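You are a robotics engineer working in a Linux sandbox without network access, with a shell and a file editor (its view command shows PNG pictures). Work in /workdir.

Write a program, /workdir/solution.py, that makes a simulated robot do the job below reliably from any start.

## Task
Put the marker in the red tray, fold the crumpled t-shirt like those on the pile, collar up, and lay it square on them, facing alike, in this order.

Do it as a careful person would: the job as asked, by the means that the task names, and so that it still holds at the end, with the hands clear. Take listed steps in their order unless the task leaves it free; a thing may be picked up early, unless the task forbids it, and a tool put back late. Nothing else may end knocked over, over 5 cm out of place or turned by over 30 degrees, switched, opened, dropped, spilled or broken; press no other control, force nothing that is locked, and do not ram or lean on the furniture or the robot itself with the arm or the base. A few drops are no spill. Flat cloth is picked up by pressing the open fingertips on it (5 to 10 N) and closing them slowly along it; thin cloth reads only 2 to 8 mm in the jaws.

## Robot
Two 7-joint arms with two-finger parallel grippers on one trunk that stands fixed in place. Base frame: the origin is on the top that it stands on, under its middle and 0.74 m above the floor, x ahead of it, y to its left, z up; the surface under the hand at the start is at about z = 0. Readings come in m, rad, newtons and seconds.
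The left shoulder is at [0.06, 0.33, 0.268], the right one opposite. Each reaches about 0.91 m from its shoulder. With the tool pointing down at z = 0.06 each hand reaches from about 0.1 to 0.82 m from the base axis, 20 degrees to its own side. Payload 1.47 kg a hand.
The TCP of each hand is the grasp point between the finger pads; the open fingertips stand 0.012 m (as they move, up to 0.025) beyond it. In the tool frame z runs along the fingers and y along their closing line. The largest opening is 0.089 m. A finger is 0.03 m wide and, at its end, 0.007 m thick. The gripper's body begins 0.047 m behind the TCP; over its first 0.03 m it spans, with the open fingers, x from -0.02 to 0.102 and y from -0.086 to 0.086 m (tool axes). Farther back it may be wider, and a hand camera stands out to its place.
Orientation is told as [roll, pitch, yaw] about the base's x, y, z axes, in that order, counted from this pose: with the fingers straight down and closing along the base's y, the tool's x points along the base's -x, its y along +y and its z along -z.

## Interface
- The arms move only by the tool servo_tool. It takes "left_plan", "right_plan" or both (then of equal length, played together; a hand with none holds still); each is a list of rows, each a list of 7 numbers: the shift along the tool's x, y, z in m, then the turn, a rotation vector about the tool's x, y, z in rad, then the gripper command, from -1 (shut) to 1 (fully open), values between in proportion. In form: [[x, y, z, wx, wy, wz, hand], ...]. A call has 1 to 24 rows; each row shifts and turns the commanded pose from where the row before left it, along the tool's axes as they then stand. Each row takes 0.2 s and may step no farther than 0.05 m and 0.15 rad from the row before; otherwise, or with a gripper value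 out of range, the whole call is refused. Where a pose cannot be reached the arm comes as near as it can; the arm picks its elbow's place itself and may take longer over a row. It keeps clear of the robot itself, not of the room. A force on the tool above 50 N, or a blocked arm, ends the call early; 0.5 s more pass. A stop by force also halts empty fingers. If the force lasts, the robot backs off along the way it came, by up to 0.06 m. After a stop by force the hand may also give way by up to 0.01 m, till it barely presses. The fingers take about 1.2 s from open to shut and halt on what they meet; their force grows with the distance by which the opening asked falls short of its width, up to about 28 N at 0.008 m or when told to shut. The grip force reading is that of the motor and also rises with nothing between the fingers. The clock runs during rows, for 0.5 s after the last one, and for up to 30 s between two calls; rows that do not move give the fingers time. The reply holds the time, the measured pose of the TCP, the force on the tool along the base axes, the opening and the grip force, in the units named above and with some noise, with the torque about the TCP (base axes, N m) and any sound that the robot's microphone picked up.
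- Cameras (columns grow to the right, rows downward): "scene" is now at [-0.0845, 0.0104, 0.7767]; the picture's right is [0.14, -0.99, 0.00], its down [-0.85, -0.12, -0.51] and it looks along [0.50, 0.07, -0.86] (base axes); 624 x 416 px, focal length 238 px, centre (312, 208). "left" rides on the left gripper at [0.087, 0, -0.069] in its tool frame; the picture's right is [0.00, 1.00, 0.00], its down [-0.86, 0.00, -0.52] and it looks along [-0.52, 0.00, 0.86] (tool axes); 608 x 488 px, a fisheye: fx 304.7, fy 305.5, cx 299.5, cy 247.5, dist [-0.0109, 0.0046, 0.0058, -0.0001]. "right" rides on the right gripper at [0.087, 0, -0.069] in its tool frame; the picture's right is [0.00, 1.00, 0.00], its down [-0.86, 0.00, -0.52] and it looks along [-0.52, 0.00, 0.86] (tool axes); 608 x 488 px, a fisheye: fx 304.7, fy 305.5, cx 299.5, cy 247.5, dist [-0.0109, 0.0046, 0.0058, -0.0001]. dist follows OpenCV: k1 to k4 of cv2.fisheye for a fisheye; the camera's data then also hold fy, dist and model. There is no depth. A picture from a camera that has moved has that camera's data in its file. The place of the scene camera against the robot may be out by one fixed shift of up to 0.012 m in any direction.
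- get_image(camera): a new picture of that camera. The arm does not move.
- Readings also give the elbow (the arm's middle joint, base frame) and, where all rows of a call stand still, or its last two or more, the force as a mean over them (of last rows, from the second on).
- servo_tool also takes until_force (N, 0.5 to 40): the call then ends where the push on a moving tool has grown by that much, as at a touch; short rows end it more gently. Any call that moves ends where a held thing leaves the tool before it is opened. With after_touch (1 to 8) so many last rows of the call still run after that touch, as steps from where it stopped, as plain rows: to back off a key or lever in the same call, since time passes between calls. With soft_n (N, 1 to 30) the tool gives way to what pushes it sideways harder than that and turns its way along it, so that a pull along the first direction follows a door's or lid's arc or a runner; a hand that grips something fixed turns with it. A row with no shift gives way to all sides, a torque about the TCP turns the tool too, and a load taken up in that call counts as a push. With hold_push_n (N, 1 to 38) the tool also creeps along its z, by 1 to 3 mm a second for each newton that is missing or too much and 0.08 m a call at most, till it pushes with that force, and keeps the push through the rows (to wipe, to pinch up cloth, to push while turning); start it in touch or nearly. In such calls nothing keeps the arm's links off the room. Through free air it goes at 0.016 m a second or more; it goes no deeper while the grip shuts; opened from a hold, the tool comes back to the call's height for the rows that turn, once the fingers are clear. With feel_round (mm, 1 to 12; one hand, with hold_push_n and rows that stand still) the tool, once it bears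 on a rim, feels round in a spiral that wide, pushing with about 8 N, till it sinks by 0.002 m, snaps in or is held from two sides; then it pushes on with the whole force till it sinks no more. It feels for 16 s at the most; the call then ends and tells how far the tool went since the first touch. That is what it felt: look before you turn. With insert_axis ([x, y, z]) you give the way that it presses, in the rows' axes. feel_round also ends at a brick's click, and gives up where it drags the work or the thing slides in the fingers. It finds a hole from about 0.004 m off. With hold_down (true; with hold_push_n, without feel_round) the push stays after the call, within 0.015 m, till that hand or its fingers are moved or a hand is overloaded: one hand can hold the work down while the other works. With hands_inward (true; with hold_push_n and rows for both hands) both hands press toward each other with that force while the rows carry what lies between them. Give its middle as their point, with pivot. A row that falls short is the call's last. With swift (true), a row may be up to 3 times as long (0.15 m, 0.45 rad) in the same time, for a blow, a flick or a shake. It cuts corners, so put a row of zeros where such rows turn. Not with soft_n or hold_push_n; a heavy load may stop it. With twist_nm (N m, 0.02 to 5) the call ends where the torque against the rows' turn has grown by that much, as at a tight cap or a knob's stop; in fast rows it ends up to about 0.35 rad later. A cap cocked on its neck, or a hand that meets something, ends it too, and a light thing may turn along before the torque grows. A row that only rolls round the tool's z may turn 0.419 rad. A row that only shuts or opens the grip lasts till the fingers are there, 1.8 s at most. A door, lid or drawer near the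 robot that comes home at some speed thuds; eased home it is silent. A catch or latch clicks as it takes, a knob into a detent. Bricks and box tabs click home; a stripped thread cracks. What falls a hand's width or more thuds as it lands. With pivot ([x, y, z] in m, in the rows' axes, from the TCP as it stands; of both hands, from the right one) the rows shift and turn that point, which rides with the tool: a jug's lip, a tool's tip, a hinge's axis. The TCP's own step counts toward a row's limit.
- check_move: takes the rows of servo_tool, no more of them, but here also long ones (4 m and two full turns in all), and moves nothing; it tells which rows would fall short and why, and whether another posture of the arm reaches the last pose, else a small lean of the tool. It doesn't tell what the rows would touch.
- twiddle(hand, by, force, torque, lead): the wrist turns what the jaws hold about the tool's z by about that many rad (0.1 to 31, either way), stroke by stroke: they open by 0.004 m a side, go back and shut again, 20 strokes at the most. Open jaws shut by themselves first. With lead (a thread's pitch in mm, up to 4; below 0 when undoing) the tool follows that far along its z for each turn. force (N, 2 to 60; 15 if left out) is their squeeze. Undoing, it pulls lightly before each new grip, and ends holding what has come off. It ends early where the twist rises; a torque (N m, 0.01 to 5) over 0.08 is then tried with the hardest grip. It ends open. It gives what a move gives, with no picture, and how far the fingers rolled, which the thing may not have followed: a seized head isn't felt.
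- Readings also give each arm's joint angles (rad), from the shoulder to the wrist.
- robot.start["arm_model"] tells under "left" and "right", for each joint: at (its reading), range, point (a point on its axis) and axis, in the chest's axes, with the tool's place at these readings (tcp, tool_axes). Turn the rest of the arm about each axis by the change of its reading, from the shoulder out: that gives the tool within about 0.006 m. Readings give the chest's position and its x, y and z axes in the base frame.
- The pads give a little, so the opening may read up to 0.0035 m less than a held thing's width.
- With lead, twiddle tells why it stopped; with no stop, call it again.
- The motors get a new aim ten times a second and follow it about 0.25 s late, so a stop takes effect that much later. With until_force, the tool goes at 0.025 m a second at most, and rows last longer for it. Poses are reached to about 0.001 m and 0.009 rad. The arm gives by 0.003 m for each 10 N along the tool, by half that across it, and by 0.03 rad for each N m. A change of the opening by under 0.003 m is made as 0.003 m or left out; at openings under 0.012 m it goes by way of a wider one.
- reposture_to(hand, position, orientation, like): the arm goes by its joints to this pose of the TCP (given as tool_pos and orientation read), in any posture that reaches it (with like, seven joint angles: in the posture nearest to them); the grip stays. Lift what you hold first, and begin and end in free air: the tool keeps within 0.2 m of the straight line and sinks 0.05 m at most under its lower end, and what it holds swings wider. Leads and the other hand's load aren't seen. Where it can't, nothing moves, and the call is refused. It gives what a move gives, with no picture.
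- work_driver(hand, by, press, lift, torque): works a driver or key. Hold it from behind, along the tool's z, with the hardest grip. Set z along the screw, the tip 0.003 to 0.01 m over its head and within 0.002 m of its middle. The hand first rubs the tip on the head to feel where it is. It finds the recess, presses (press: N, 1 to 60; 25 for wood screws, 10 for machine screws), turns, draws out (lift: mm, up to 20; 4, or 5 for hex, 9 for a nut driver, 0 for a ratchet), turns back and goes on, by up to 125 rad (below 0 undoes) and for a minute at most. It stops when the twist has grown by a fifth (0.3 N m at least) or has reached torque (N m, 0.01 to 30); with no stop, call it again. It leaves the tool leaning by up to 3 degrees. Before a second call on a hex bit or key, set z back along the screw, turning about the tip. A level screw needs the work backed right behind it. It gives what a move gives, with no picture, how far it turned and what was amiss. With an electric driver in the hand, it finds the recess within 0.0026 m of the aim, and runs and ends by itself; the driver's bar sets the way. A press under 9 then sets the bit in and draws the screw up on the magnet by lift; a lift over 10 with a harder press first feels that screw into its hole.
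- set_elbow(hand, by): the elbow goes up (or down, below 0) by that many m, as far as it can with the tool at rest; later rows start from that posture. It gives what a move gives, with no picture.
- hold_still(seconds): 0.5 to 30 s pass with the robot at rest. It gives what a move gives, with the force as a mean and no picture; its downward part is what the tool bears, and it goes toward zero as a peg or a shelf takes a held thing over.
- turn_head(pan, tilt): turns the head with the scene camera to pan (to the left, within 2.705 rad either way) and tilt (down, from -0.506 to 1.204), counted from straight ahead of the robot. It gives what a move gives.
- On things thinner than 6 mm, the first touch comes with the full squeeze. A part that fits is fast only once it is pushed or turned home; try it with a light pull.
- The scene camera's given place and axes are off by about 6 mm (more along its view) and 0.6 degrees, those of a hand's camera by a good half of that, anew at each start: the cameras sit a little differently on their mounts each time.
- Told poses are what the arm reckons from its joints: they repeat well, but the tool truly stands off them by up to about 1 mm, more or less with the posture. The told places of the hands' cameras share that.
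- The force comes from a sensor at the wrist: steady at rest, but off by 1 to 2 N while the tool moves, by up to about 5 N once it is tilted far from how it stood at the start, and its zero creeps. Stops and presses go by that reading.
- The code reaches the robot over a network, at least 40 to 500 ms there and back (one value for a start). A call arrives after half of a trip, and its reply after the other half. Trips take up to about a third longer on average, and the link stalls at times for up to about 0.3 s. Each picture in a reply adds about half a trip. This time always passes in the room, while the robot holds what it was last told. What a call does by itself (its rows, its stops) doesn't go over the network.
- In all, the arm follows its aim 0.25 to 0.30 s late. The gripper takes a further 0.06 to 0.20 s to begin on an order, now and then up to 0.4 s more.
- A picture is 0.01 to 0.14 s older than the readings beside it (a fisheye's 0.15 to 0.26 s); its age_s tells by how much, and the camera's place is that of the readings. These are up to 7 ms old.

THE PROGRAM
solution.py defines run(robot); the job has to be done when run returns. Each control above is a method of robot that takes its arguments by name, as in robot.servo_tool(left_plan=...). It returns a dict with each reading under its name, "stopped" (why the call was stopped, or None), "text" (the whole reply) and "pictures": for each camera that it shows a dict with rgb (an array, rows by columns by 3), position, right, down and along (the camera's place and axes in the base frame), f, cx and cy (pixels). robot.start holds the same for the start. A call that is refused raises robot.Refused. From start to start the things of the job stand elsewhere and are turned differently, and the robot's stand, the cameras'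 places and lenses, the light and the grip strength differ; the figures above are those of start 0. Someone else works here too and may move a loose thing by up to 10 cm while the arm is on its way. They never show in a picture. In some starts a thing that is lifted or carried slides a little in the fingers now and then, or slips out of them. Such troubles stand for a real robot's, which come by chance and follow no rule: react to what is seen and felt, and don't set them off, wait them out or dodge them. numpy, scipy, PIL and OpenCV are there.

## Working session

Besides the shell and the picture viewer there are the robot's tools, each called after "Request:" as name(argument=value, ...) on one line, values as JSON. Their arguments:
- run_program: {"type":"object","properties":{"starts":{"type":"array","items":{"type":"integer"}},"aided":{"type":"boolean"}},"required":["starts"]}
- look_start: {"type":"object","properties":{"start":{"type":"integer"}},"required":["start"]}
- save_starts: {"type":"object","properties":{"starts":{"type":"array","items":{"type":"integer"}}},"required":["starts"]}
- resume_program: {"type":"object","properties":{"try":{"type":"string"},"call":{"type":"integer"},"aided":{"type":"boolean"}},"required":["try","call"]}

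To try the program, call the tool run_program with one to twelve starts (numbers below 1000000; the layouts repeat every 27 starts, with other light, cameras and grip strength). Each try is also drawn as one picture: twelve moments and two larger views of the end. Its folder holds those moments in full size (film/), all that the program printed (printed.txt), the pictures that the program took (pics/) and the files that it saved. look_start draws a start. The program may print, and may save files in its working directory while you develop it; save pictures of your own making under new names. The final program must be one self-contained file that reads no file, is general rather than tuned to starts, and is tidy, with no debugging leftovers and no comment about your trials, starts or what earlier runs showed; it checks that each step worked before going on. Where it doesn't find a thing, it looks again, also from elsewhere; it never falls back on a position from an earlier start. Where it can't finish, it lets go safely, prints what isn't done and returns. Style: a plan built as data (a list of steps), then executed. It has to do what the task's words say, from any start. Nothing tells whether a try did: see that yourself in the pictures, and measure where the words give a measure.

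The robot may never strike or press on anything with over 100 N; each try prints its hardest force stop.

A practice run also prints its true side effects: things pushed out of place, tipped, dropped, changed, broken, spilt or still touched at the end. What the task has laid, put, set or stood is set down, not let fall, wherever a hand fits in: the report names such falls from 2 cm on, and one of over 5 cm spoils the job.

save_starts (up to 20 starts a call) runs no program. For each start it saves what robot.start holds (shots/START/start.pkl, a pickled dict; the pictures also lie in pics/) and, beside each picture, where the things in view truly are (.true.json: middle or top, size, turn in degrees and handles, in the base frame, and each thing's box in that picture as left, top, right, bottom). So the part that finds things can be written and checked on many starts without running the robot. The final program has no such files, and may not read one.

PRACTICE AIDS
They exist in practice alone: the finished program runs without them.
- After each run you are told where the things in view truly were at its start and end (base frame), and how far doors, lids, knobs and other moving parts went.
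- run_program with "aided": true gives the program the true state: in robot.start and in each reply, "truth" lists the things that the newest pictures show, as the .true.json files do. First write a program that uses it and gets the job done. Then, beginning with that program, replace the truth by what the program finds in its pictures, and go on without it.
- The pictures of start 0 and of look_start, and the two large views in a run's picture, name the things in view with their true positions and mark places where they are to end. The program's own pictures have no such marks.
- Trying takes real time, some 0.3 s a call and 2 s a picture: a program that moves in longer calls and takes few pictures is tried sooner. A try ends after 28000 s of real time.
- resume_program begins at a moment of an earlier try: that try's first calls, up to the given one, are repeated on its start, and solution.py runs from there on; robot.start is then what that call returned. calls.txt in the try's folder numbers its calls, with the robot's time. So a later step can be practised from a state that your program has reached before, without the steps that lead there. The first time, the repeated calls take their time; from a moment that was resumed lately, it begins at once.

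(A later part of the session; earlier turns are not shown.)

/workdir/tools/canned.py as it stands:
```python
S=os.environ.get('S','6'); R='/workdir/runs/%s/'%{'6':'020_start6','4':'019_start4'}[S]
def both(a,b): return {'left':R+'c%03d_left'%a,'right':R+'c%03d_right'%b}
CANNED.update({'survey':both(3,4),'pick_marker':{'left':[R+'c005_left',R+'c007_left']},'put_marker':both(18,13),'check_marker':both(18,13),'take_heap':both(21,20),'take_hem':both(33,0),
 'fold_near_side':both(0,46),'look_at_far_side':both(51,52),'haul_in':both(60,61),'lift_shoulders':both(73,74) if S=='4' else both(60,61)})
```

```bash
cd /workdir && sed -n 262,372p src/d_job.py
```

```text
        heap, mark = self.search("the shirt", lambda: find_heap(hands.picture("right"), self.edge, self.pile),
                                 (OVERVIEW, *SURVEYS))
        sleeve, downward, outward = sleeve_grip(heap, mark, SLEEVE_FROM_TIP)
        cloth = View(hands.picture("left"), 0.02).cloth(self.edge) & ~self.pile.covers(GRID, 0.015)
        end, heading = corner_grip(cloth & morph(heap, cv2.MORPH_DILATE, 0.02), -unit(outward), 0.03)
        dbg("heap", sleeve, downward, end, heading)
        self.pinch({"right": (sleeve, nearest_turn(downward, 200, 180), downward),
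                    "left": (end, nearest_turn(heading, 250, 180), heading + 180)}, 0.045)

    def shake_out(self):
        """Hang the shirt up, so that it unrolls, and trail its lowest corner on to the table."""
        hands = self.hands
        tips = {hand: hands.tip(hand)[:2] for hand in HANDS}
        span, heading = np.linalg.norm(tips["left"] - tips["right"]), heading_of(tips["left"] - tips["right"])
        yaws = {hand: hands.state[hand][3] - heading for hand in HANDS}

        def held(place, z, heading):
            return {hand: At(place + side * span / 2 * unit(heading), z, yaws[hand] + heading)
                    for hand, side in (("left", 1), ("right", -1))}

        hands.move(held((tips["left"] + tips["right"]) / 2 + (0.04, 0), 0.2, heading),
                   held((self.edge + 0.02, 0.12), 0.56, 80))
        self.check_hold("left", "right")
        dbg_picture(self, "scene")
        hands.move(held((self.edge + 0.03, 0.10), 0.42, 75), held((0.33, 0.11), 0.28, 70),
                   held((self.edge - 0.31, 0.14), 0.30, 68))
        dbg_picture(self, "scene")
        hands.move({"left": At((0.28, 0.31), 0.05), "right": At(z=0.2)})
        hands.move({"left": At(grip=0.06)})
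        hands.move({"left": At(z=0.16)}, {"left": At((self.edge - 0.09, 0.12), 0.25, 180, PINCH)})
        self.check_hold("right")

    def take_hem(self):
        hands = self.hands
        seen = Silhouette([hands.picture("left")], self.edge, self.pile)
        dbg_picture(self, "scene")
        tip, heading = corner_grip(blobs(seen.cloth, 0.01)[0], unit(-22), 0.0)
        corner, match = seen.fit(along_polyline(HEM_CORNER, 0.005), Box(tip, heading + 45), 0.025, 24)
        dbg("hem corner", tip, heading, corner.middle, corner.heading, match)
        if match < 0.8:
            raise Trouble("no corner of the hem lies flat")
        self.pinch({"left": (corner.at(-0.02, 0.022), corner.heading + 180, corner.heading + 135)}, 0.025)

    def tension(self):
        """How hard the cloth between the hands pulls."""
        line = unit(heading_of(self.hands.tip("left") - self.hands.tip("right")))
        forces = self.hands.reading["right_contact_force"], self.hands.reading["left_contact_force"]
        return np.subtract(*forces)[:2] @ line / 2

    def spread(self):
        """Hang the shirt out beyond the table's edge and draw it back over the edge, which smooths it."""
        hands = self.hands
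        span = 0.56
        right = max(self.pile.y_range()[0] - 0.03 - span, self.tray.y_range()[1] + 0.125)
        out = self.edge + 0.12

        def curtain(x, z, slack=0.0):
            return {"left": At((x, right + span - slack), z, 270), "right": At((x, right), z, 270)}

        hands.move({"left": At(hands.tip("left")[:2] + (0.03, 0.03), 0.2), "right": At((0.32, right), 0.30)},
                   curtain(0.52, 0.53, 0.01))
        self.check_hold("left", "right")
        hands.move(curtain(out + 0.03, 0.53), curtain(out, 0.40))
        dbg("tension", self.tension())
        span += np.clip((1.3 - self.tension()) / STRETCH, -0.025, 0.015)
        for hand in HANDS:
            hands.raise_elbow(hand)
        dbg_picture(self, "scene")
        left = right + span
        hands.move(curtain(self.edge + 0.06, 0.055),
                   {"left": At((0.34, left), 0.055), "right": At((0.30, right + 0.005), 0.055)})
        nearest = {hand: [np.interp(self.edge, TABLE_DEPTHS, values) for values in CURTAIN_ENDS[hand]] for hand in HANDS}
        (left_x, left_z), (right_x, right_z) = nearest["left"], nearest["right"]
        hands.move({"left": At((left_x, left), left_z), "right": At((right_x, right + 0.003), right_z)})
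        hands.move({"left": At((left_x + 0.015, left - 0.004), 0.10), "right": At((right_x + 0.005, right + 0.007), 0.165)})
        self.check_hold("left", "right")
        self.shirt = Box.between((right_x + 0.115, right - 0.105), (left_x + 0.10, left))

    def flap_path(self, side, stations, grips, folds, arc):
        """Waypoints that carry a side's flap over its fold line; `arc` holds shares of the way and of the height."""
        waypoints = []
        for share, lift in arc:
            waypoint = {}
            for hand in HANDS:
                end = 2 * folds[hand] - grips[hand] + FOLD_ALLOWANCE
                place = self.shirt.at(stations[hand], side * (grips[hand] + share * (end - grips[hand])))
                height = FOLD_FLOORS[hand] * min(1, 0.5 + share) + lift * (grips[hand] - folds[hand])
                waypoint[hand] = At(place, height)
            waypoints.append(waypoint)
        return waypoints

    def fold_near_side(self):
        hands = self.hands
        seen = Silhouette([hands.picture("right")], self.edge, self.pile)
        collar, match = seen.fit(along_polyline(FAR_HALF[:6]), self.shirt, 0.06, 4)
        self.shirt = Box.between(collar.middle, self.shirt.at(SHIRT_LENGTH, 0))
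        dbg("near side", self.shirt.middle, self.shirt.heading, match)
        if match < 0.6:
            raise Trouble("the shirt's shoulder does not lie flat")
        stations = {hand: self.shirt.local(hands.tip(hand)[:2])[0] for hand in HANDS}
        grips = {hand: CURTAIN_GRIPS[hand][1] for hand in HANDS}
        folds = {hand: STRIP_WIDTHS[hand] / 2 for hand in HANDS}
        arc = ((0.65, 0.65), (0.93, 0.5), (1.05, 0.27), (1.0, 0.0))
        hands.move(*self.flap_path(1, stations, grips, folds, arc), speed=0.12)
        self.check_hold("left", "right")
        dbg_picture(self, "right")
        self.let_go({"left": -SWEEP * self.shirt.across})

    # ---- the far side

    def room(self, frame, station):
```

```bash
cd /workdir && cat src/b_see.py
```

```text
# ---------------------------------------------------------------- seeing

CELL = 0.002
GRID_X = np.arange(-0.10, 0.76, CELL)
GRID_Y = np.arange(-0.50, 0.92, CELL)
GRID = np.stack(np.meshgrid(GRID_X, GRID_Y, indexing="ij"), axis=-1)
MAST = (GRID[..., 0] < 0.07) & (np.abs(GRID[..., 1]) < 0.25)


def project(picture, points):
    """Pixel (column, row) of points in the base frame."""
    d = points - picture["position"]
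    x, y, z = d @ picture["right"], d @ picture["down"], d @ picture["along"]
    if picture.get("model") == "fisheye":
        r = np.hypot(x, y) + 1e-9
        t = np.arctan2(r, z)
        scale = t * np.polyval([*picture["dist"][::-1], 1.0], t * t) / r
    else:
        scale = 1.0 / np.maximum(z, 1e-6)
    return (picture["cx"] + picture["f"] * scale * x,
            picture["cy"] + picture.get("fy", picture["f"]) * scale * y)


def disc(radius):
    n = 2 * int(round(radius / CELL)) + 1
    return cv2.getStructuringElement(cv2.MORPH_ELLIPSE, (n, n))


def morph(mask, operation, radius):
    return cv2.morphologyEx(mask.astype(np.uint8), operation, disc(radius)) > 0


def blobs(mask, least_area):
    """Connected parts of a mask, the largest first."""
    count, labels, stats, _ = cv2.connectedComponentsWithStats(mask.astype(np.uint8))
    order = sorted(range(1, count), key=lambda i: -stats[i, cv2.CC_STAT_AREA])
    return [labels == i for i in order if stats[i, cv2.CC_STAT_AREA] * CELL ** 2 >= least_area]


def sample(image, points):
    """Values of a map of the table at (x, y) points."""
    cells = (np.asarray(points) - GRID[0, 0]) / CELL
    return ndimage.map_coordinates(image, np.moveaxis(cells, -1, 0), output=float, order=1, mode="nearest")


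def outline(mask):
    """The outer boundary of a mask's largest part, as (x, y) points."""
    found = cv2.findContours(mask.astype(np.uint8), cv2.RETR_EXTERNAL, cv2.CHAIN_APPROX_NONE)[0]
    return max(found, key=cv2.contourArea)[:, 0, ::-1] * CELL + GRID[0, 0]


def long_axis(points):
    """Middle, heading, length and width of an elongated patch of points."""
    middle = points.mean(axis=0)
    spread, axes = np.linalg.eigh(np.cov((points - middle).T))
    return middle, heading_of(axes[:, 1]), *np.sqrt(12 * spread[::-1])


class Box:
    """A rectangle on the table; its length lies along `heading`."""

    def __init__(self, middle, heading, length=0.0, width=0.0):
        self.middle, self.heading = np.array(middle, float), heading
        self.length, self.width = length, width
        self.along, self.across = unit(heading), unit(heading + 90)

    @classmethod
    def between(cls, start, toward):
        """A frame at one place that heads toward another."""
        return cls(start, heading_of(np.subtract(toward, start)))

    @classmethod
    def around(cls, points, near=0.0):
        """The smallest box round the points, with its length within 45 degrees of `near`."""
        angle = cv2.minAreaRect((points * 1000).astype(np.float32))[2]
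        frame = cls((0, 0), nearest_turn(angle, near, 90))
        local = frame.local(points)
        low, high = local.min(axis=0), local.max(axis=0)
        return cls(frame.at(*(low + high) / 2), frame.heading, *(high - low))

    def at(self, along, across):
        return self.middle + along * self.along + across * self.across

    def local(self, points):
        return (np.asarray(points) - self.middle) @ np.array([self.along, self.across]).T

    def moved(self, shift):
        return Box(self.middle + shift, self.heading, self.length, self.width)

    def y_range(self):
        half = (abs(self.along[1]) * self.length + abs(self.across[1]) * self.width) / 2
        return self.middle[1] - half, self.middle[1] + half

    def covers(self, points, margin=0.0):
        return np.all(np.abs(self.local(points)) <= np.array([self.length, self.width]) / 2 + margin, axis=-1)


class View:
    """A picture redrawn as a map of the level plane at `height`, with the table's colour taken out."""

    def __init__(self, picture, height=0.0):
        self.picture, self.height = picture, height
        rgb = np.asarray(picture["rgb"], np.float32)
        column, row = project(picture, np.dstack([GRID, np.full(GRID.shape[:2], height)]))
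        self.seen = (column > 1) & (column < rgb.shape[1] - 2) & (row > 1) & (row < rgb.shape[0] - 2)
        if picture.get("model") == "fisheye":
            self.seen &= (np.hypot(column - picture["cx"], row - picture["cy"]) < 325) & (row < 420)
        flat = cv2.remap(rgb, column.astype(np.float32), row.astype(np.float32), cv2.INTER_LINEAR)
        self.rgb = cv2.GaussianBlur(flat, (0, 0), 0.6) / self.white(rgb) + 1e-3
        red, green, blue = np.moveaxis(self.rgb, -1, 0)
        self.grey = self.rgb.mean(axis=-1)
        fingers = (self.grey < 0.3) & (blue < 1.2 * red) & (red < 1.4 * green) & (row > 240)
        self.seen &= ~morph(morph(fingers, cv2.MORPH_OPEN, 0.004), cv2.MORPH_DILATE, 0.006)
        self.blue = self.seen & (blue > 1.33 * red) & (blue > 1.15 * green) & (blue > 0.08)
        self.red = self.seen & (red > 1.7 * green) & (red > 1.7 * blue) & (green < 1.25 * blue) & (red > 0.2)
        warm = self.seen & (red > 1.35 * blue) & (green > 1.15 * blue) & (red > 0.3)
        self.yellow = warm & (green > 0.74 * red) & (green > 1.6 * blue)
        self.orange = warm & (green < 0.78 * red) & ~self.red

    @staticmethod
    def white(rgb):
        """The colour of the bright, nearly grey things in a picture: the table and the arms."""
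        pixels = rgb[::4, ::4].reshape(-1, 3)
        pixels = pixels[(pixels.min(axis=1) > 0.72 * pixels.max(axis=1)) & (pixels.min(axis=1) > 40)]
        if len(pixels) < 100:
            return np.full(3, 180.0, np.float32)
        light = pixels.sum(axis=1)
        return np.median(pixels[light >= np.percentile(light, 60)], axis=0)

    def cloth(self, edge):
        """Where cloth lies this side of the table's far edge, print included."""
        mask = morph(self.blue & (GRID[..., 0] < edge) & ~MAST, cv2.MORPH_OPEN, CELL)
        printed = morph(mask, cv2.MORPH_CLOSE, 0.02) & morph(self.orange, cv2.MORPH_DILATE, 0.07)
        return ndimage.binary_fill_holes(mask | printed)


def find_table_edge(view):
    """The x of the table's far edge: the farthest straight step from a bright top down to the floor."""
    neutral = view.rgb.min(axis=-1)
    step = np.zeros_like(neutral)
    step[3:-3] = neutral[:-6] - neutral[6:]
    bright = np.roll(neutral, 3, axis=0) > 0.6
    usable = morph(view.seen, cv2.MORPH_ERODE, 0.01) & (np.abs(GRID[..., 1] - 0.2) < 0.5)
    votes = (np.clip(step, 0, 0.3) * (bright & usable)).sum(axis=1) * (GRID_X > 0.3)
    votes = ndimage.uniform_filter1d(votes, 3)
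    if votes.max() * CELL < 0.03:
        return None
    peak = np.flatnonzero(votes > 0.6 * votes.max())[-1]
    near = slice(peak - 8, peak + 4)
    return float(np.average(GRID_X[near], weights=votes[near] ** 2))


MARKER_LENGTH, MARKER_RADIUS, MARKER_CAP = 0.13, 0.01, 0.038


def find_marker(picture):
    """The marker as a Box: its yellow cap, and the way in which a barrel leads off from that."""
    view = View(picture, MARKER_RADIUS)
    for cap in blobs(morph(view.yellow, cv2.MORPH_OPEN, CELL), 2.5e-4):
        middle, axis, length, width = long_axis(GRID[cap])
        if not (length < 0.06 and 0.012 < width < 0.035):
            continue
        light = np.minimum(view.rgb[..., 2], 1.3)
        best = None
        for heading in np.concatenate([axis + np.arange(-30, 31), axis + np.arange(150, 211)]):
            frame = Box(middle, heading)
            along, across = np.meshgrid(np.arange(0.026, 0.104, 0.003), np.arange(-0.015, 0.0151, 0.0015))
            strip = sample(light, frame.at(along[..., None], across[..., None]))
            slope = np.median(np.diff(strip, axis=0), axis=1)
            barrel = np.percentile(strip[7:14], 20)
            score = np.abs(slope).sum() * min(barrel, 0.7) ** 2
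            if best is None or score > best[0]:
                best = score, frame
        frame = best[1]
        return Box(frame.at((MARKER_LENGTH - MARKER_CAP) / 2, 0), frame.heading, MARKER_LENGTH, 2 * MARKER_RADIUS)
    return None


def cloth_round(picture, marker):
    """Whether there is cloth where the fingers would stand beside the marker."""
    view = View(picture)
    return view.blue[Box(marker.middle, marker.heading, 0.04, 0.07).covers(GRID)].mean() > 0.05


TRAY_RIM = 0.025


def find_tray(picture):
    view = View(picture, 0.8 * TRAY_RIM)
    for part in blobs(morph(view.red, cv2.MORPH_CLOSE, 0.006), 0.008):
        if (morph(part, cv2.MORPH_DILATE, 0.004) & ~view.seen).any():
            continue
        points = cv2.convexHull(GRID[part].astype(np.float32))[:, 0]
        return Box.around(points, long_axis(GRID[part])[1])
    return None


def find_prints(view):
    """Each chest print as a Box at its orange bar, heading from the collar toward the hem."""
    prints = []
    letters = view.seen & (view.rgb.min(axis=-1) > 0.45) & ~view.orange
    letters &= morph(view.blue, cv2.MORPH_CLOSE, 0.014)
    for bar in blobs(morph(view.orange & morph(view.blue, cv2.MORPH_CLOSE, 0.02), cv2.MORPH_CLOSE, 0.004), 4e-4):
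        middle, axis, length, width = long_axis(GRID[bar])
        if length < 0.07 or width > 0.03:
            continue
        sides = [Box(middle + 0.03 * unit(axis + turn), axis + turn, 0.04, length) for turn in (90, -90)]
        collar_side = max(sides, key=lambda side: (letters & side.covers(GRID)).sum())
        prints.append(Box(middle, nearest_turn(collar_side.heading + 180, 0), width, length))
    return prints


PILE_HEIGHT = 0.04


def find_pile(picture, edge, height=PILE_HEIGHT, apart_from=None):
    """The pile as a Box heading from its collar toward its fold."""
    view = View(picture, height - 0.008)
    cloth = view.cloth(edge)
    if apart_from is not None:
        cloth &= ~apart_from.covers(GRID, 0.002)
    for core in blobs(morph(cloth, cv2.MORPH_OPEN, 0.05), 0.07):
        marks = [mark for mark in find_prints(View(picture, height)) if sample(core, [mark.middle])[0] > 0.5]
        if not marks:
            continue
        rough = Box.around(GRID[core], marks[0].heading)
        if core.sum() * CELL ** 2 < 0.85 * rough.length * rough.width:
            continue
        local = rough.local(GRID[cloth & rough.covers(GRID, 0.035)])
        ends = np.percentile(local[np.abs(local[:, 1]) < rough.width / 2 - 0.02, 0], [0.1, 99.7])
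        middle = rough.at(ends.mean(), 0)
        pile = Box(middle, rough.heading, ends[1] - ends[0], rough.width)
        if not (pile.covers(GRID, 0.005) & ~view.seen).any():
            return pile
    return None


def find_heap(picture, edge, pile):
    """The crumpled shirt: its mask and the print on it."""
    view = View(picture, 0.012)
    parts = blobs(view.cloth(edge) & ~pile.covers(GRID, 0.02), 0.02)
    marks = [mark for mark in find_prints(view) if parts and sample(parts[0], [mark.middle])[0] > 0.5]
    return (parts[0], marks[0]) if marks else None


def sleeve_grip(heap, mark, from_tip):
    """On the heap, the sleeve leads off sideways from the print. Gives a spot just inside its upper edge,
    the heading from there toward the hem, and the heading from the print toward the sleeve."""
    border = outline(heap)
    sideways = mark.local(border)[:, 1]
    out = mark.across * np.sign(sideways.max() + sideways.min())
    tip = border[np.argmax(border @ (out - 0.5 * mark.along))]
    ring = border[np.abs(np.linalg.norm(border - tip, axis=1) - from_tip) < CELL]
    on_edge = ring[np.argmin(ring @ mark.along)]
    heading = heading_of(tip - on_edge)
    inward = max((1, -1), key=lambda turn: unit(heading + 90 * turn) @ mark.along)
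    return on_edge + 0.022 * unit(heading + 90 * inward), heading + 68 * inward, heading_of(out)


def corner_grip(cloth, toward, inset=0.028):
    """A spot just inside the corner of a mask that lies farthest along `toward`, and the way it points."""
    points = GRID[cloth]
    reach = points @ toward
    tip = points[reach > reach.max() - 0.006].mean(axis=0)
    heading = heading_of(tip - points[np.linalg.norm(points - tip, axis=1) < 0.06].mean(axis=0))
    return tip - inset * unit(heading), heading


# Half of a flat t-shirt's outline, from the neck to the hem: (down from the collar, out from the middle).
CUT = np.array([(0.022, 0.0), (0.016, 0.045), (0.0, 0.077), (0.012, 0.090), (0.048, 0.215), (0.138, 0.383),
                (0.282, 0.320), (0.265, 0.252), (0.675, 0.242)])
SHIRT_LENGTH, HALF_HEM = CUT[-1]
FAR_HALF = CUT * [1, -1]
NECKLINE = np.vstack([CUT[3:0:-1], FAR_HALF[:5]])


def along_polyline(corners, spacing=0.008):
    return np.concatenate([np.linspace(a, b, max(2, int(np.linalg.norm(b - a) / spacing)), endpoint=False)
                           for a, b in zip(corners, corners[1:])])


class Silhouette:
    """The cloth seen in several pictures, and those parts of its border that lie against the bare table."""

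    def __init__(self, pictures, edge, pile, height=0.004):
        views = [View(picture, height) for picture in pictures]
        nearness = [view.seen / np.linalg.norm(GRID - view.picture["position"][:2], axis=-1).clip(0.01)
                    for view in views]
        best = np.argmax(nearness, axis=0)
        self.cloth = np.choose(best, [view.cloth(edge) for view in views])
        self.known = np.any([view.seen for view in views], axis=0) & (GRID[..., 0] < edge - 0.004) & ~MAST
        if pile is not None:
            self.known &= ~pile.covers(GRID, 0.025)
        self.cloth &= self.known
        bare = self.known & ~self.cloth
        self.depth = CELL * (ndimage.distance_transform_edt(~bare) - ndimage.distance_transform_edt(~self.cloth))

    def fit(self, model, guess, reach=0.1, turn=12):
        """Where an outline given in a Box's own axes lies near that Box, and the share of it that matches."""
        def placed(pose):
            return Box(pose[:2], pose[2]).at(model[:, :1], model[:, 1:])

        def misses(pose):
            points = placed(pose)
            return sample(self.depth, points) * sample(self.known, points)

        worth = self.known * (np.exp(-(self.depth / 0.008) ** 2) - 0.35)
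        shifts = np.mgrid[-reach:reach:0.007, -reach:reach:0.007].reshape(2, -1).T
        best = -np.inf
        for heading in guess.heading + np.arange(-turn, turn + 1, 2.0):
            scores = sample(worth, placed([*guess.middle, heading]) + shifts[:, None]).sum(axis=1)
            if scores.max() > best:
                best, pose = scores.max(), np.array([*guess.middle + shifts[scores.argmax()], heading])
        play = np.array([0.01, 0.01, 2.5])
        pose = optimize.least_squares(misses, pose, loss="soft_l1", f_scale=0.003, x_scale=play,
                                      bounds=(pose - play, pose + play)).x
        visible = sample(self.known, placed(pose)) > 0.9
        match = np.mean(np.abs(misses(pose))[visible] < 0.012) if visible.sum() >= 20 else 0.0
        return Box(pose[:2], pose[2]), match

    def border(self, frame, stations, side):
        """How far from the frame's axis the cloth ends on one side, at each station; NaN where it is not seen."""
        steps = np.arange(0, 0.45, CELL / 2)
        found = []
        for station in stations:
            ray = frame.at(station, side * steps[:, None])
            on_cloth = np.flatnonzero(sample(self.cloth, ray[:-5]) > 0.5)
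            ends_in_view = len(on_cloth) and sample(self.known, ray[[on_cloth[-1] + 4]])[0] > 0.99
            found.append(steps[on_cloth[-1] + 1] if ends_in_view else np.nan)
        return np.array(found)


def straight_line(stations, values):
    """A line through values that may have gaps and strays, as a function; None with too few of them."""
    good = np.isfinite(values)
    if good.sum() < 6:
        return None
    stations, values = stations[good], values[good]
    first, second = np.triu_indices(len(values), 3)
    slope = np.median((values[second] - values[first]) / (stations[second] - stations[first]))
    return np.poly1d([slope, np.median(values - slope * stations)])
```

```bash
cd /workdir && cat dev/hook.py && cat dev/lib.py | head -120 && cat tools/build.py && cat tools/lg.sh && cat tools/mock.py && ls runs
```

```text
# ======== development hooks
import time, json, pickle, base64, traceback, builtins
np.set_printoptions(precision=4, suppress=True, linewidth=200)
def log(*a):
    with open('log.txt', 'a') as f: builtins.print(*a, file=f)
def print(*a):
    log('PRINT', *a); builtins.print(*a)
class Spy:
    def __init__(s, robot):
        s.r = robot; s.start = robot.start; s.Refused = robot.Refused; s.n = FIRST_CALL; s.t0 = time.time()
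    def __getattr__(s, name):
        f = getattr(s.r, name)
        def call(**kw):
            r = f(**kw); s.n += 1
            if name == 'get_image':
                c = r['pictures'][kw['camera']]; tag = 'c%03d_%s' % (s.n, kw['camera'])
                cv2.imwrite(tag + '.png', c['rgb'][:, :, ::-1])
                json.dump({k: (v.tolist() if hasattr(v, 'tolist') else v) for k, v in c.items() if k != 'rgb'}, open(tag + '.json', 'w'))
                log('[%d] pic' % s.n, tag, c.get('age_s'))
                for t in r.get('truth', []) or []:
                    if isinstance(t, dict) and 'own_corners' in t: log('      TRUTH', {k: v for k, v in t.items() if k in ('own_corners', 'corners', 'neck', 'top_z')})
            elif 'left_tool_pos' in r:
                log('[%d] %s rows=%s t=%.1f real=%.0f %s' % (s.n, name, len(kw.get('left_plan') or kw.get('right_plan') or []), r['clock'], time.time() - s.t0, (r['stopped'] or '')[:150]))
                for h in HANDS:
                    if h + '_plan' in kw or kw.get('hand') == h:
                        log('     ', h[0], r[h + '_tool_pos'], np.round(np.degrees(r[h + '_orientation'])).tolist(), 'F', r[h + '_contact_force'], 'w', r[h + '_gripper_width'], 'q', np.round(r[h + '_joint angles'], 2).tolist(), 'E', r[h + '_elbow'][0] if h + '_elbow' in r else '')
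            return r
        return call
_note = Hands.note
def note(self, reply):
    before = dict(self.state); out = _note(self, reply)
    for h in HANDS:
        if before[h] is not self.state[h] and not reply['stopped']: log('   SHORT', h, before[h], self.state[h], reply['text'][:300].replace('\n', ' | '))
    return out
Hands.note = note
def plain(v):
    if isinstance(v, Box): return ('Box', v.middle.tolist(), float(v.heading), float(v.length), float(v.width))
    if isinstance(v, np.ndarray): return ('np', v.tolist()) if v.size < 100 else None
    if isinstance(v, dict): return {k: plain(x) for k, x in v.items()}
    if isinstance(v, (np.floating, np.integer, np.bool_)): return float(v)
    return v if isinstance(v, (int, float, str, type(None))) else None
def unplain(v):
    if isinstance(v, tuple): return Box(*v[1:]) if v[0] == 'Box' else np.array(v[1])
    if isinstance(v, dict): return {k: unplain(x) for k, x in v.items()}
    return v
def dbg(*a): log('PRINT', *a)
def dbg_picture(job, camera): job.hands.picture(camera)
def dbg_state(job, name):
    log('STATE', job.hands.robot.n, name, repr((plain({k: v for k, v in vars(job).items() if k != 'hands'}), plain(job.hands.state))))
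def dbg_restore(job, index):
    if STATE:
        vars(job).update(unplain(STATE[0])); job.hands.state = unplain(STATE[1])
    return [s.action.__name__ for s in PLAN].index(FIRST_STEP)
_run = run
def run(robot):
    try: _run(Spy(robot))
    except Exception: print(traceback.format_exc()[-900:])
import math, time, json
import numpy as np
import cv2
from scipy.spatial.transform import Rotation as Rot

HANDS=('left','right')
MODEL={'left': {'at': [1.39085, -0.88366, -0.76306, 2.20749, -0.56566, 1.64253, -2.34136], 'range': [[-3.05433, 3.05433], [-2.02458, 2.05949], [-3.05433, 3.05433], [-0.05236, 3.15905], [-3.05433, 3.05433], [-1.65806, 3.10669], [-3.05433, 3.05433]], 'point': [[0.06, 0.33, 0.0], [0.06, 0.33, 0.0], [0.0195, 0.5529, 0.1859], [0.0595, 0.5357, 0.2152], [0.324, 0.323, 0.3052], [0.324, 0.323, 0.3052], [0.377, 0.2685, 0.2082]], 'axis': [[0.0, 0.0, -1.0], [0.9839, 0.179, 0.0], [0.1383, -0.7606, -0.6343], [0.6325, 0.5607, -0.5343], [-0.695, 0.7154, -0.0721], [0.7172, 0.6968, 0.0004], [-0.0005, 0.0, 1.0]], 'slides': [False, False, False, False, False, False, False], 'tcp': [0.3771, 0.2685, 0.0584], 'tool_axes': [[-1.0, -0.0004, -0.0005], [-0.0004, 1.0, 0.0], [0.0005, 0.0, -1.0]]}, 'right': {'at': [0.63111, -0.16197, 0.07034, 1.9696, 0.01134, 1.33413, -2.4459], 'range': [[-3.05433, 3.05433], [-2.02458, 2.05949], [-3.05433, 3.05433], [-0.05236, 3.15905], [-3.05433, 3.05433], [-1.65806, 3.10669], [-3.05433, 3.05433]], 'point': [[0.06, -0.33, 0.0], [0.06, -0.33, 0.0], [0.0219, -0.3579, 0.2892], [0.0614, -0.3244, 0.2976], [0.3299, -0.0981, 0.2924], [0.3299, -0.0981, 0.2924], [0.3881, -0.0494, 0.1954]], 'axis': [[0.0, 0.0, 1.0], [-0.59, 0.8074, 0.0], [-0.1301, -0.0951, 0.9869], [-0.6445, 0.7645, -0.0113], [0.7448, 0.6244, -0.2351], [-0.6425, 0.7663, -0.0003], [-0.0003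, -0.0007, -1.0]], 'slides': [False, False, False, False, False, False, False], 'tcp': [0.3881, -0.0495, 0.0456], 'tool_axes': [[-1.0, -0.002, 0.0003], [-0.002, 1.0, -0.0007], [-0.0003, -0.0007, -1.0]]}}
def log(*a):
    with open('log.txt','a') as f: print(*a,file=f)
DOWN=np.diag([-1.0,1.0,-1.0])
def ori(yaw=0.0,lean=0.0,toward=0.0):
    """yaw about z (deg); then the fingers lean by `lean` deg so that they point toward heading `toward`."""
    t=math.radians(toward)
    ax=np.array([math.sin(t),-math.cos(t),0.0])
    return Rot.from_rotvec(ax*math.radians(lean)).as_matrix()@Rot.from_euler('z',yaw,degrees=True).as_matrix()@DOWN
def rpy(R): return Rot.from_matrix(R@DOWN.T).as_euler('xyz')
def from_rpy(a): return Rot.from_euler('xyz',a).as_matrix()@DOWN
def gcmd(w): return float(np.clip(2*w/0.089-1,-1,1))

class Rig:
    def __init__(s,robot):
        s.robot=robot; s.p={}; s.R={}; s.g={}; s.n=0; s.t0=time.time()
        s.take(robot.start)
        for h in HANDS:
            w=robot.start[h+'_gripper_width']
            s.g[h]=gcmd(w) if w>0.015 else -1.0
    def take(s,r,sync=False):
        s.n+=1
        if 'left_tool_pos' in r:
            s.last=r
            for h in HANDS:
                p=np.array(r[h+'_tool_pos'],float); R=from_rpy(r[h+'_orientation'])
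                if h not in s.p or sync or r['stopped'] or np.linalg.norm(p-s.p[h])>0.012 or Rot.from_matrix(R.T@s.R[h]).magnitude()>0.1:
                    if h in s.p and not sync and not r['stopped']: log('SHORT',h,p,s.p[h])
                    s.p[h]=p; s.R[h]=R
        return r
    def status(s,tag=''):
        r=s.last
        log('[%d] %s t=%.1f real=%.0f stop=%s'%(s.n-1,tag,r['clock'],time.time()-s.t0,(r['stopped'] or '')[:70]))
        for h in HANDS:
            log('    ',h[0],r[h+'_tool_pos'],np.round(np.degrees(r[h+'_orientation'])).tolist(),'F',r[h+'_contact_force'],'w',r[h+'_gripper_width'],r[h+'_finger_force'],'q',np.round(r[h+'_joint angles'],2).tolist())
    def path(s,keys,speed=0.2,turn=0.7):
        """keys: list of {hand:(p,R,g)}; None keeps the value. Returns dense per-hand lists."""
        hands=[h for h in HANDS if any(h in k for k in keys)]
        cur={h:(s.p[h],s.R[h],s.g[h]) for h in hands}
        out={h:[] for h in hands}
        for k in keys:
            nxt={}; n=k.get('rows',1); v=k.get('speed',speed)
            for h in hands:
                t=tuple(k.get(h,()))+(None,)*3
                nxt[h]=tuple(cur[h][i] if t[i] is None else (np.array(t[i],float) if i<2 else t[i]) for i in range(3))
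                d=np.linalg.norm(nxt[h][0]-cur[h][0]); a=Rot.from_matrix(cur[h][1].T@nxt[h][1]).magnitude()
                n=max(n,math.ceil(d/(v*0.2)-1e-6),math.ceil(a/(turn*0.2)-1e-6))
            for h in hands:
                w=Rot.from_matrix(cur[h][1].T@nxt[h][1]).as_rotvec()
                for i in range(1,n+1):
                    f=i/n
                    out[h].append((cur[h][0]+f*(nxt[h][0]-cur[h][0]),cur[h][1]@Rot.from_rotvec(w*f).as_matrix(),cur[h][2]+f*(nxt[h][2]-cur[h][2])))
            cur=nxt
        return out
    def rows(s,h,seq,p,R):
        rows=[]
        for q,Q,g in seq:
            rows.append([*map(float,R.T@(q-p)),*map(float,Rot.from_matrix(R.T@Q).as_rotvec()),float(g)])
            p,R=q,Q
        return rows
    def move(s,*keys,speed=0.2,turn=0.65,**kw):
        out=s.path(keys,speed,turn)
        n=len(next(iter(out.values())))
        calls=math.ceil(n/24); per=math.ceil(n/calls)
        for i in range(0,n,per):
            plans={}
            for h,seq in out.items():
                rows=s.rows(h,seq[i:i+per],s.p[h],s.R[h])
                lim=3 if kw.get('swift') else 1
                if np.linalg.norm(rows[0][:3])>0.0495*lim or np.linalg.norm(rows[0][3:6])>0.149*lim:
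                    print('LAG',h,rows[0]); return s.last
                plans[h+'_plan']=rows
                s.p[h],s.R[h],s.g[h]=seq[i:i+per][-1]
            r=s.take(s.robot.servo_tool(**plans,**kw))
            if r['stopped']: break
        return r
    def go(s,h,p=None,R=None,g=None,**kw): return s.move({h:(p,R,g)},**kw)
    def repose(s,h,p,R,like=None):
        kw={} if like is None else {'like':[float(x) for x in like]}
        return s.take(s.robot.reposture_to(hand=h,position=[float(x) for x in p],orientation=[float(x) for x in rpy(R)],**kw),True)
    def pic(s,cam,tag=None):
        r=s.take(s.robot.get_image(camera=cam))
        c=r['pictures'][cam]
        if tag:
            cv2.imwrite('%s.png'%tag,c['rgb'][:,:,::-1])
            json.dump({k:(v.tolist() if hasattr(v,'tolist') else v) for k,v in c.items() if k!='rgb'},open(tag+'.json','w'))
        s.truth(r)
        return c
    def truth(s,r):
        for t in r.get('truth',[]) or []:
            if isinstance(t,dict) and 'own_corners' in t: log('   TRUTH',{k:v for k,v in t.items() if k in('own_corners','neck','lies_open','top_z')})

class Arm:
    def __init__(s,m,chest=(0,0,0.268)):
        s.at=np.array(m['at']); s.rng=np.array(m['range']); s.pt=np.array(m['point'])+chest
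        s.ax=np.array(m['axis']); s.ax/=np.linalg.norm(s.ax,axis=1)[:,None]
        s.tcp=np.array(m['tcp'])+chest; s.R0=np.array(m['tool_axes']).T
    def fk(s,q):
        R=np.eye(3); t=np.zeros(3); P=[]; A=[]
        for i in range(7):
            P.append(R@s.pt[i]+t); A.append(R@s.ax[i])
            Q=cv2.Rodrigues(s.ax[i]*(q[i]-s.at[i]))[0]
            t=R@(s.pt[i]-Q@s.pt[i])+t; R=R@Q
        return R@s.tcp+t,R@s.R0,np.array(P),np.array(A)
    def ik(s,p,R,q0,iters=80):
        q=np.array(q0,float)
        for _ in range(iters):
            c,C,P,A=s.fk(q)
            e=np.r_[p-c,0.3*cv2.Rodrigues(R@C.T)[0].ravel()]
            if np.linalg.norm(e)<2e-4: break
            J=np.vstack([np.cross(A,c-P).T,0.3*A.T])
            d=J.T@np.linalg.solve(J@J.T+1e-3*np.eye(6),e)
            q=np.clip(q+d*min(1,0.3/(abs(d).max()+1e-9)),s.rng[:,0]+0.03,s.rng[:,1]-0.03)
        return q,np.linalg.norm(e)
# usage: build.py [final | try call [step]] [extra.py]  -> solution.py
import sys,re,glob
src=''.join(open(f).read() for f in sorted(glob.glob('src/*.py')))
a=sys.argv[1:]; extra=[x for x in a if x.endswith('.py')]; a=[x for x in a if not x.endswith('.py')]
if a==['final']:
    out=re.sub(r'(?m)^ *dbg.*\n','',src); out=re.sub(r'\n{4,}','\n\n\n',out)
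else:
    tail='\nSTATE=None\nFIRST_CALL=0\nFIRST_STEP="get_ready"\n'
    if a:
        line=[l for l in open('runs/%s/log.txt'%a[0]) if l.startswith('STATE %s '%a[1])][-1]
        _,n,name,st=line.split(' ',3)
        if len(a)>2: name=a[2]
        tail='\nSTATE=%s\nFIRST_CALL=%s\nFIRST_STEP="%s"\n'%(st.strip(),n,name)
    out=src+open('dev/hook.py').read()+tail+''.join(open(e).read() for e in extra)
open('solution.py','w').write(out)
compile(out,'s','exec')
#!/bin/bash
# lg.sh run from_call
awk -v n=$2 '/^\[[0-9]+\]/{k=substr($1,2)+0} k>=n' runs/$1/log.txt | sed -E 's/^(STATE [0-9]+ [a-z_]+).*/\1/; s/stopped in row ([0-9]+) \(([a-z]+) hand\): the force on the tool changed.*/TOUCH/; s/servo_tool //; s/^ +/ /; s/, /,/g; s/ q \[[^]]*\]//' | awk '!(/TRUTH/ && $0==p){print} /TRUTH/{p=$0}' | cut -c1-190
import sys,os,pickle,inspect; sys.path.insert(0,'/workdir/tools'); sys.path.insert(0,'/workdir/dev')
import numpy as np, vis
from lib import Arm,MODEL,from_rpy,rpy,Rot
R5='/workdir/runs/005_start14/pics/'; R8='/workdir/runs/008_start14/pics/'
CANNED={'survey':{'left':R5+'005_left','right':R5+'004_right'},'pick_marker':{'left':R5+'005_left'},'put_marker':{'left':R5+'005_left','right':R5+'004_right'},
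 'take_sleeve':{'right':R5+'004_right'},'take_hem':{'left':R5+'015_left'},None:{'left':R8+'049_left','right':R8+'050_right','scene':R8+'048_scene'}}
if os.path.exists('/workdir/tools/canned.py'): exec(open('/workdir/tools/canned.py').read())
def seg(a,b,c,d):
    t=np.linspace(0,1,9)[:,None]; P=a+t*(b-a); Q=c+t*(d-c)
    return np.linalg.norm(P[:,None]-Q[None],axis=2).min()
class Mock:
    class Refused(Exception): pass
    def __init__(s,state=None):
        s.start=pickle.load(open('/workdir/shots/14/start.pkl','rb')); s.t=0
        s.arm={h:Arm(MODEL[h]) for h in MODEL}; s.p={h:np.array(s.start[h+'_tool_pos']) for h in MODEL}
        s.R={h:from_rpy(s.start[h+'_orientation']) for h in MODEL}; s.q={h:np.array(s.start[h+'_joint angles']) for h in MODEL}; s.w={h:0.089 for h in MODEL}
        if state:
            for h in MODEL:
                s.p[h],s.R[h]=G['tool_pose'](np.array(state[h][1])); s.w[h]=max(state[h][1][6],0.003); s.q[h]=s.arm[h].ik(s.p[h],s.R[h],[0,-0.4,0,1.9,0,1.5,0],300)[0]
            s.start=s.reply()
    def step(s): return [f.function for f in inspect.stack() if f.filename=='sol' and f.function not in('call','run','attempt','_run')]
    def reply(s,stopped=None):
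        r={'clock':s.t,'stopped':stopped,'text':''}
        for h in MODEL: r.update({h+'_tool_pos':s.p[h].round(4).tolist(),h+'_orientation':rpy(s.R[h]).tolist(),h+'_gripper_width':s.w[h],h+'_contact_force':[0,0,0],h+'_joint angles':s.q[h].tolist(),h+'_finger_force':0})
        return r
    def reposture_to(s,hand,position,orientation,like):
        s.p[hand]=np.array(position); s.R[hand]=from_rpy(orientation); s.q[hand],e=s.arm[hand].ik(s.p[hand],s.R[hand],like,300); s.t+=4
        return s.reply()
    def links(s,h):
        c,C,P,A=s.arm[h].fk(s.q[h]); b=P[0]*[1,1,0]
        return [(b,P[0],0.06),(P[0],P[3],0.06),(P[3],P[4],0.05),(P[4],P[6],0.05),(P[6],c-0.06*C[:,2],0.045),(c-0.07*C[:,2],c-0.07*C[:,2]+0.08*C[:,0],0.025),(c-0.06*C[:,2],c+0.02*C[:,2],0.02)]
    def servo_tool(s,until_force=None,**k):
        plans={h:k[h+'_plan'] for h in MODEL if h+'_plan' in k}; n=len(next(iter(plans.values()))); assert 1<=n<=24
        worst={}; gap=(1,); names=s.step()
        for i in range(n):
            for h,rows in plans.items():
                r=rows[i]; assert np.linalg.norm(r[:3])<=0.05 and np.linalg.norm(r[3:6])<=0.15,r
                s.p[h]=s.p[h]+s.R[h]@r[:3]; s.R[h]=s.R[h]@Rot.from_rotvec(r[3:6]).as_matrix()
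                s.w[h]=max((r[6]+1)*0.0445,0.02 if any("marker" in x for x in names) else 0.006)
                s.q[h],e=s.arm[h].ik(s.p[h],s.R[h],s.q[h])
                if e>0.002: worst[h]=(round(e,3),s.p[h].round(2),s.q[h].round(2))
            for h in MODEL:
                ex=s.arm[h].fk(s.q[h])[2][2][0]
                if ex<-0.085: worst[h+' elbow']=min(worst.get(h+' elbow',0),round(float(ex),3))
            L,R=s.links('left'),s.links('right')
            gap=min([gap]+[(round(seg(a,b,c,d)-r1-r2,3),i1,i2) for i1,(a,b,r1) in enumerate(L) for i2,(c,d,r2) in enumerate(R)])
        s.t+=0.2*n+0.6
        if worst or gap[0]<0.05: print('MOCK',names[-1],worst,gap)
        if until_force:
            for h in plans:
                if s.p[h][2]<0.028 and "push" not in names: s.p[h][2]=0.028; s.t+=1.2; return s.reply('touch')
        return s.reply()
    def set_elbow(s,hand,by):
        import math
        d=s.p[hand][:2]-[0.06,0.33 if hand=='left' else -0.33]; q=s.q[hand].copy(); q[0]=math.atan2(d[1],d[0])*(-1 if hand=='left' else 1); q[2]=q[4]=0
        s.q[hand]=s.arm[hand].ik(s.p[hand],s.R[hand],q,200)[0]; return s.reply()
    def turn_head(s,**k): return s.reply()
    def hold_still(s,seconds): s.t+=seconds; return s.reply()
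    def get_image(s,camera):
        f=None
        for name in s.step():
            f=f or CANNED.get(name,{}).get(camera)
        if isinstance(f,list): f=f.pop(0) if len(f)>1 else f[0]
        return {'pictures':{camera:vis.load((f or CANNED[None][camera])+'.png')}}
G={}; exec(compile(open('/workdir/solution.py').read(),'sol','exec'),G)
os.makedirs('/tmp/mock',exist_ok=True); os.chdir('/tmp/mock'); os.system('rm -f /tmp/mock/*')
m=Mock(G['STATE'] and G['STATE'][1]); G['run'](m); print('time',m.t)
003_start3
004_start3
005_start11
005_start14
005_start24
005_start3
006_start14
007_start14
008_start14
009_start14
009_start6
010_start14
010_start6
011_start14
012_start14
013_start6
014_start14
014_start4
015_start14
016_start14
016_start4
017_start14
017_start4
018_start14
018_start4
019_start14
019_start4
020_start14
020_start6
021_start14
022_start14
023_start100
023_start101
023_start102
023_start103
023_start104
023_start105
023_start106
023_start107
023_start108
023_start109
023_start110
023_start111
024_start34
024_start47
```

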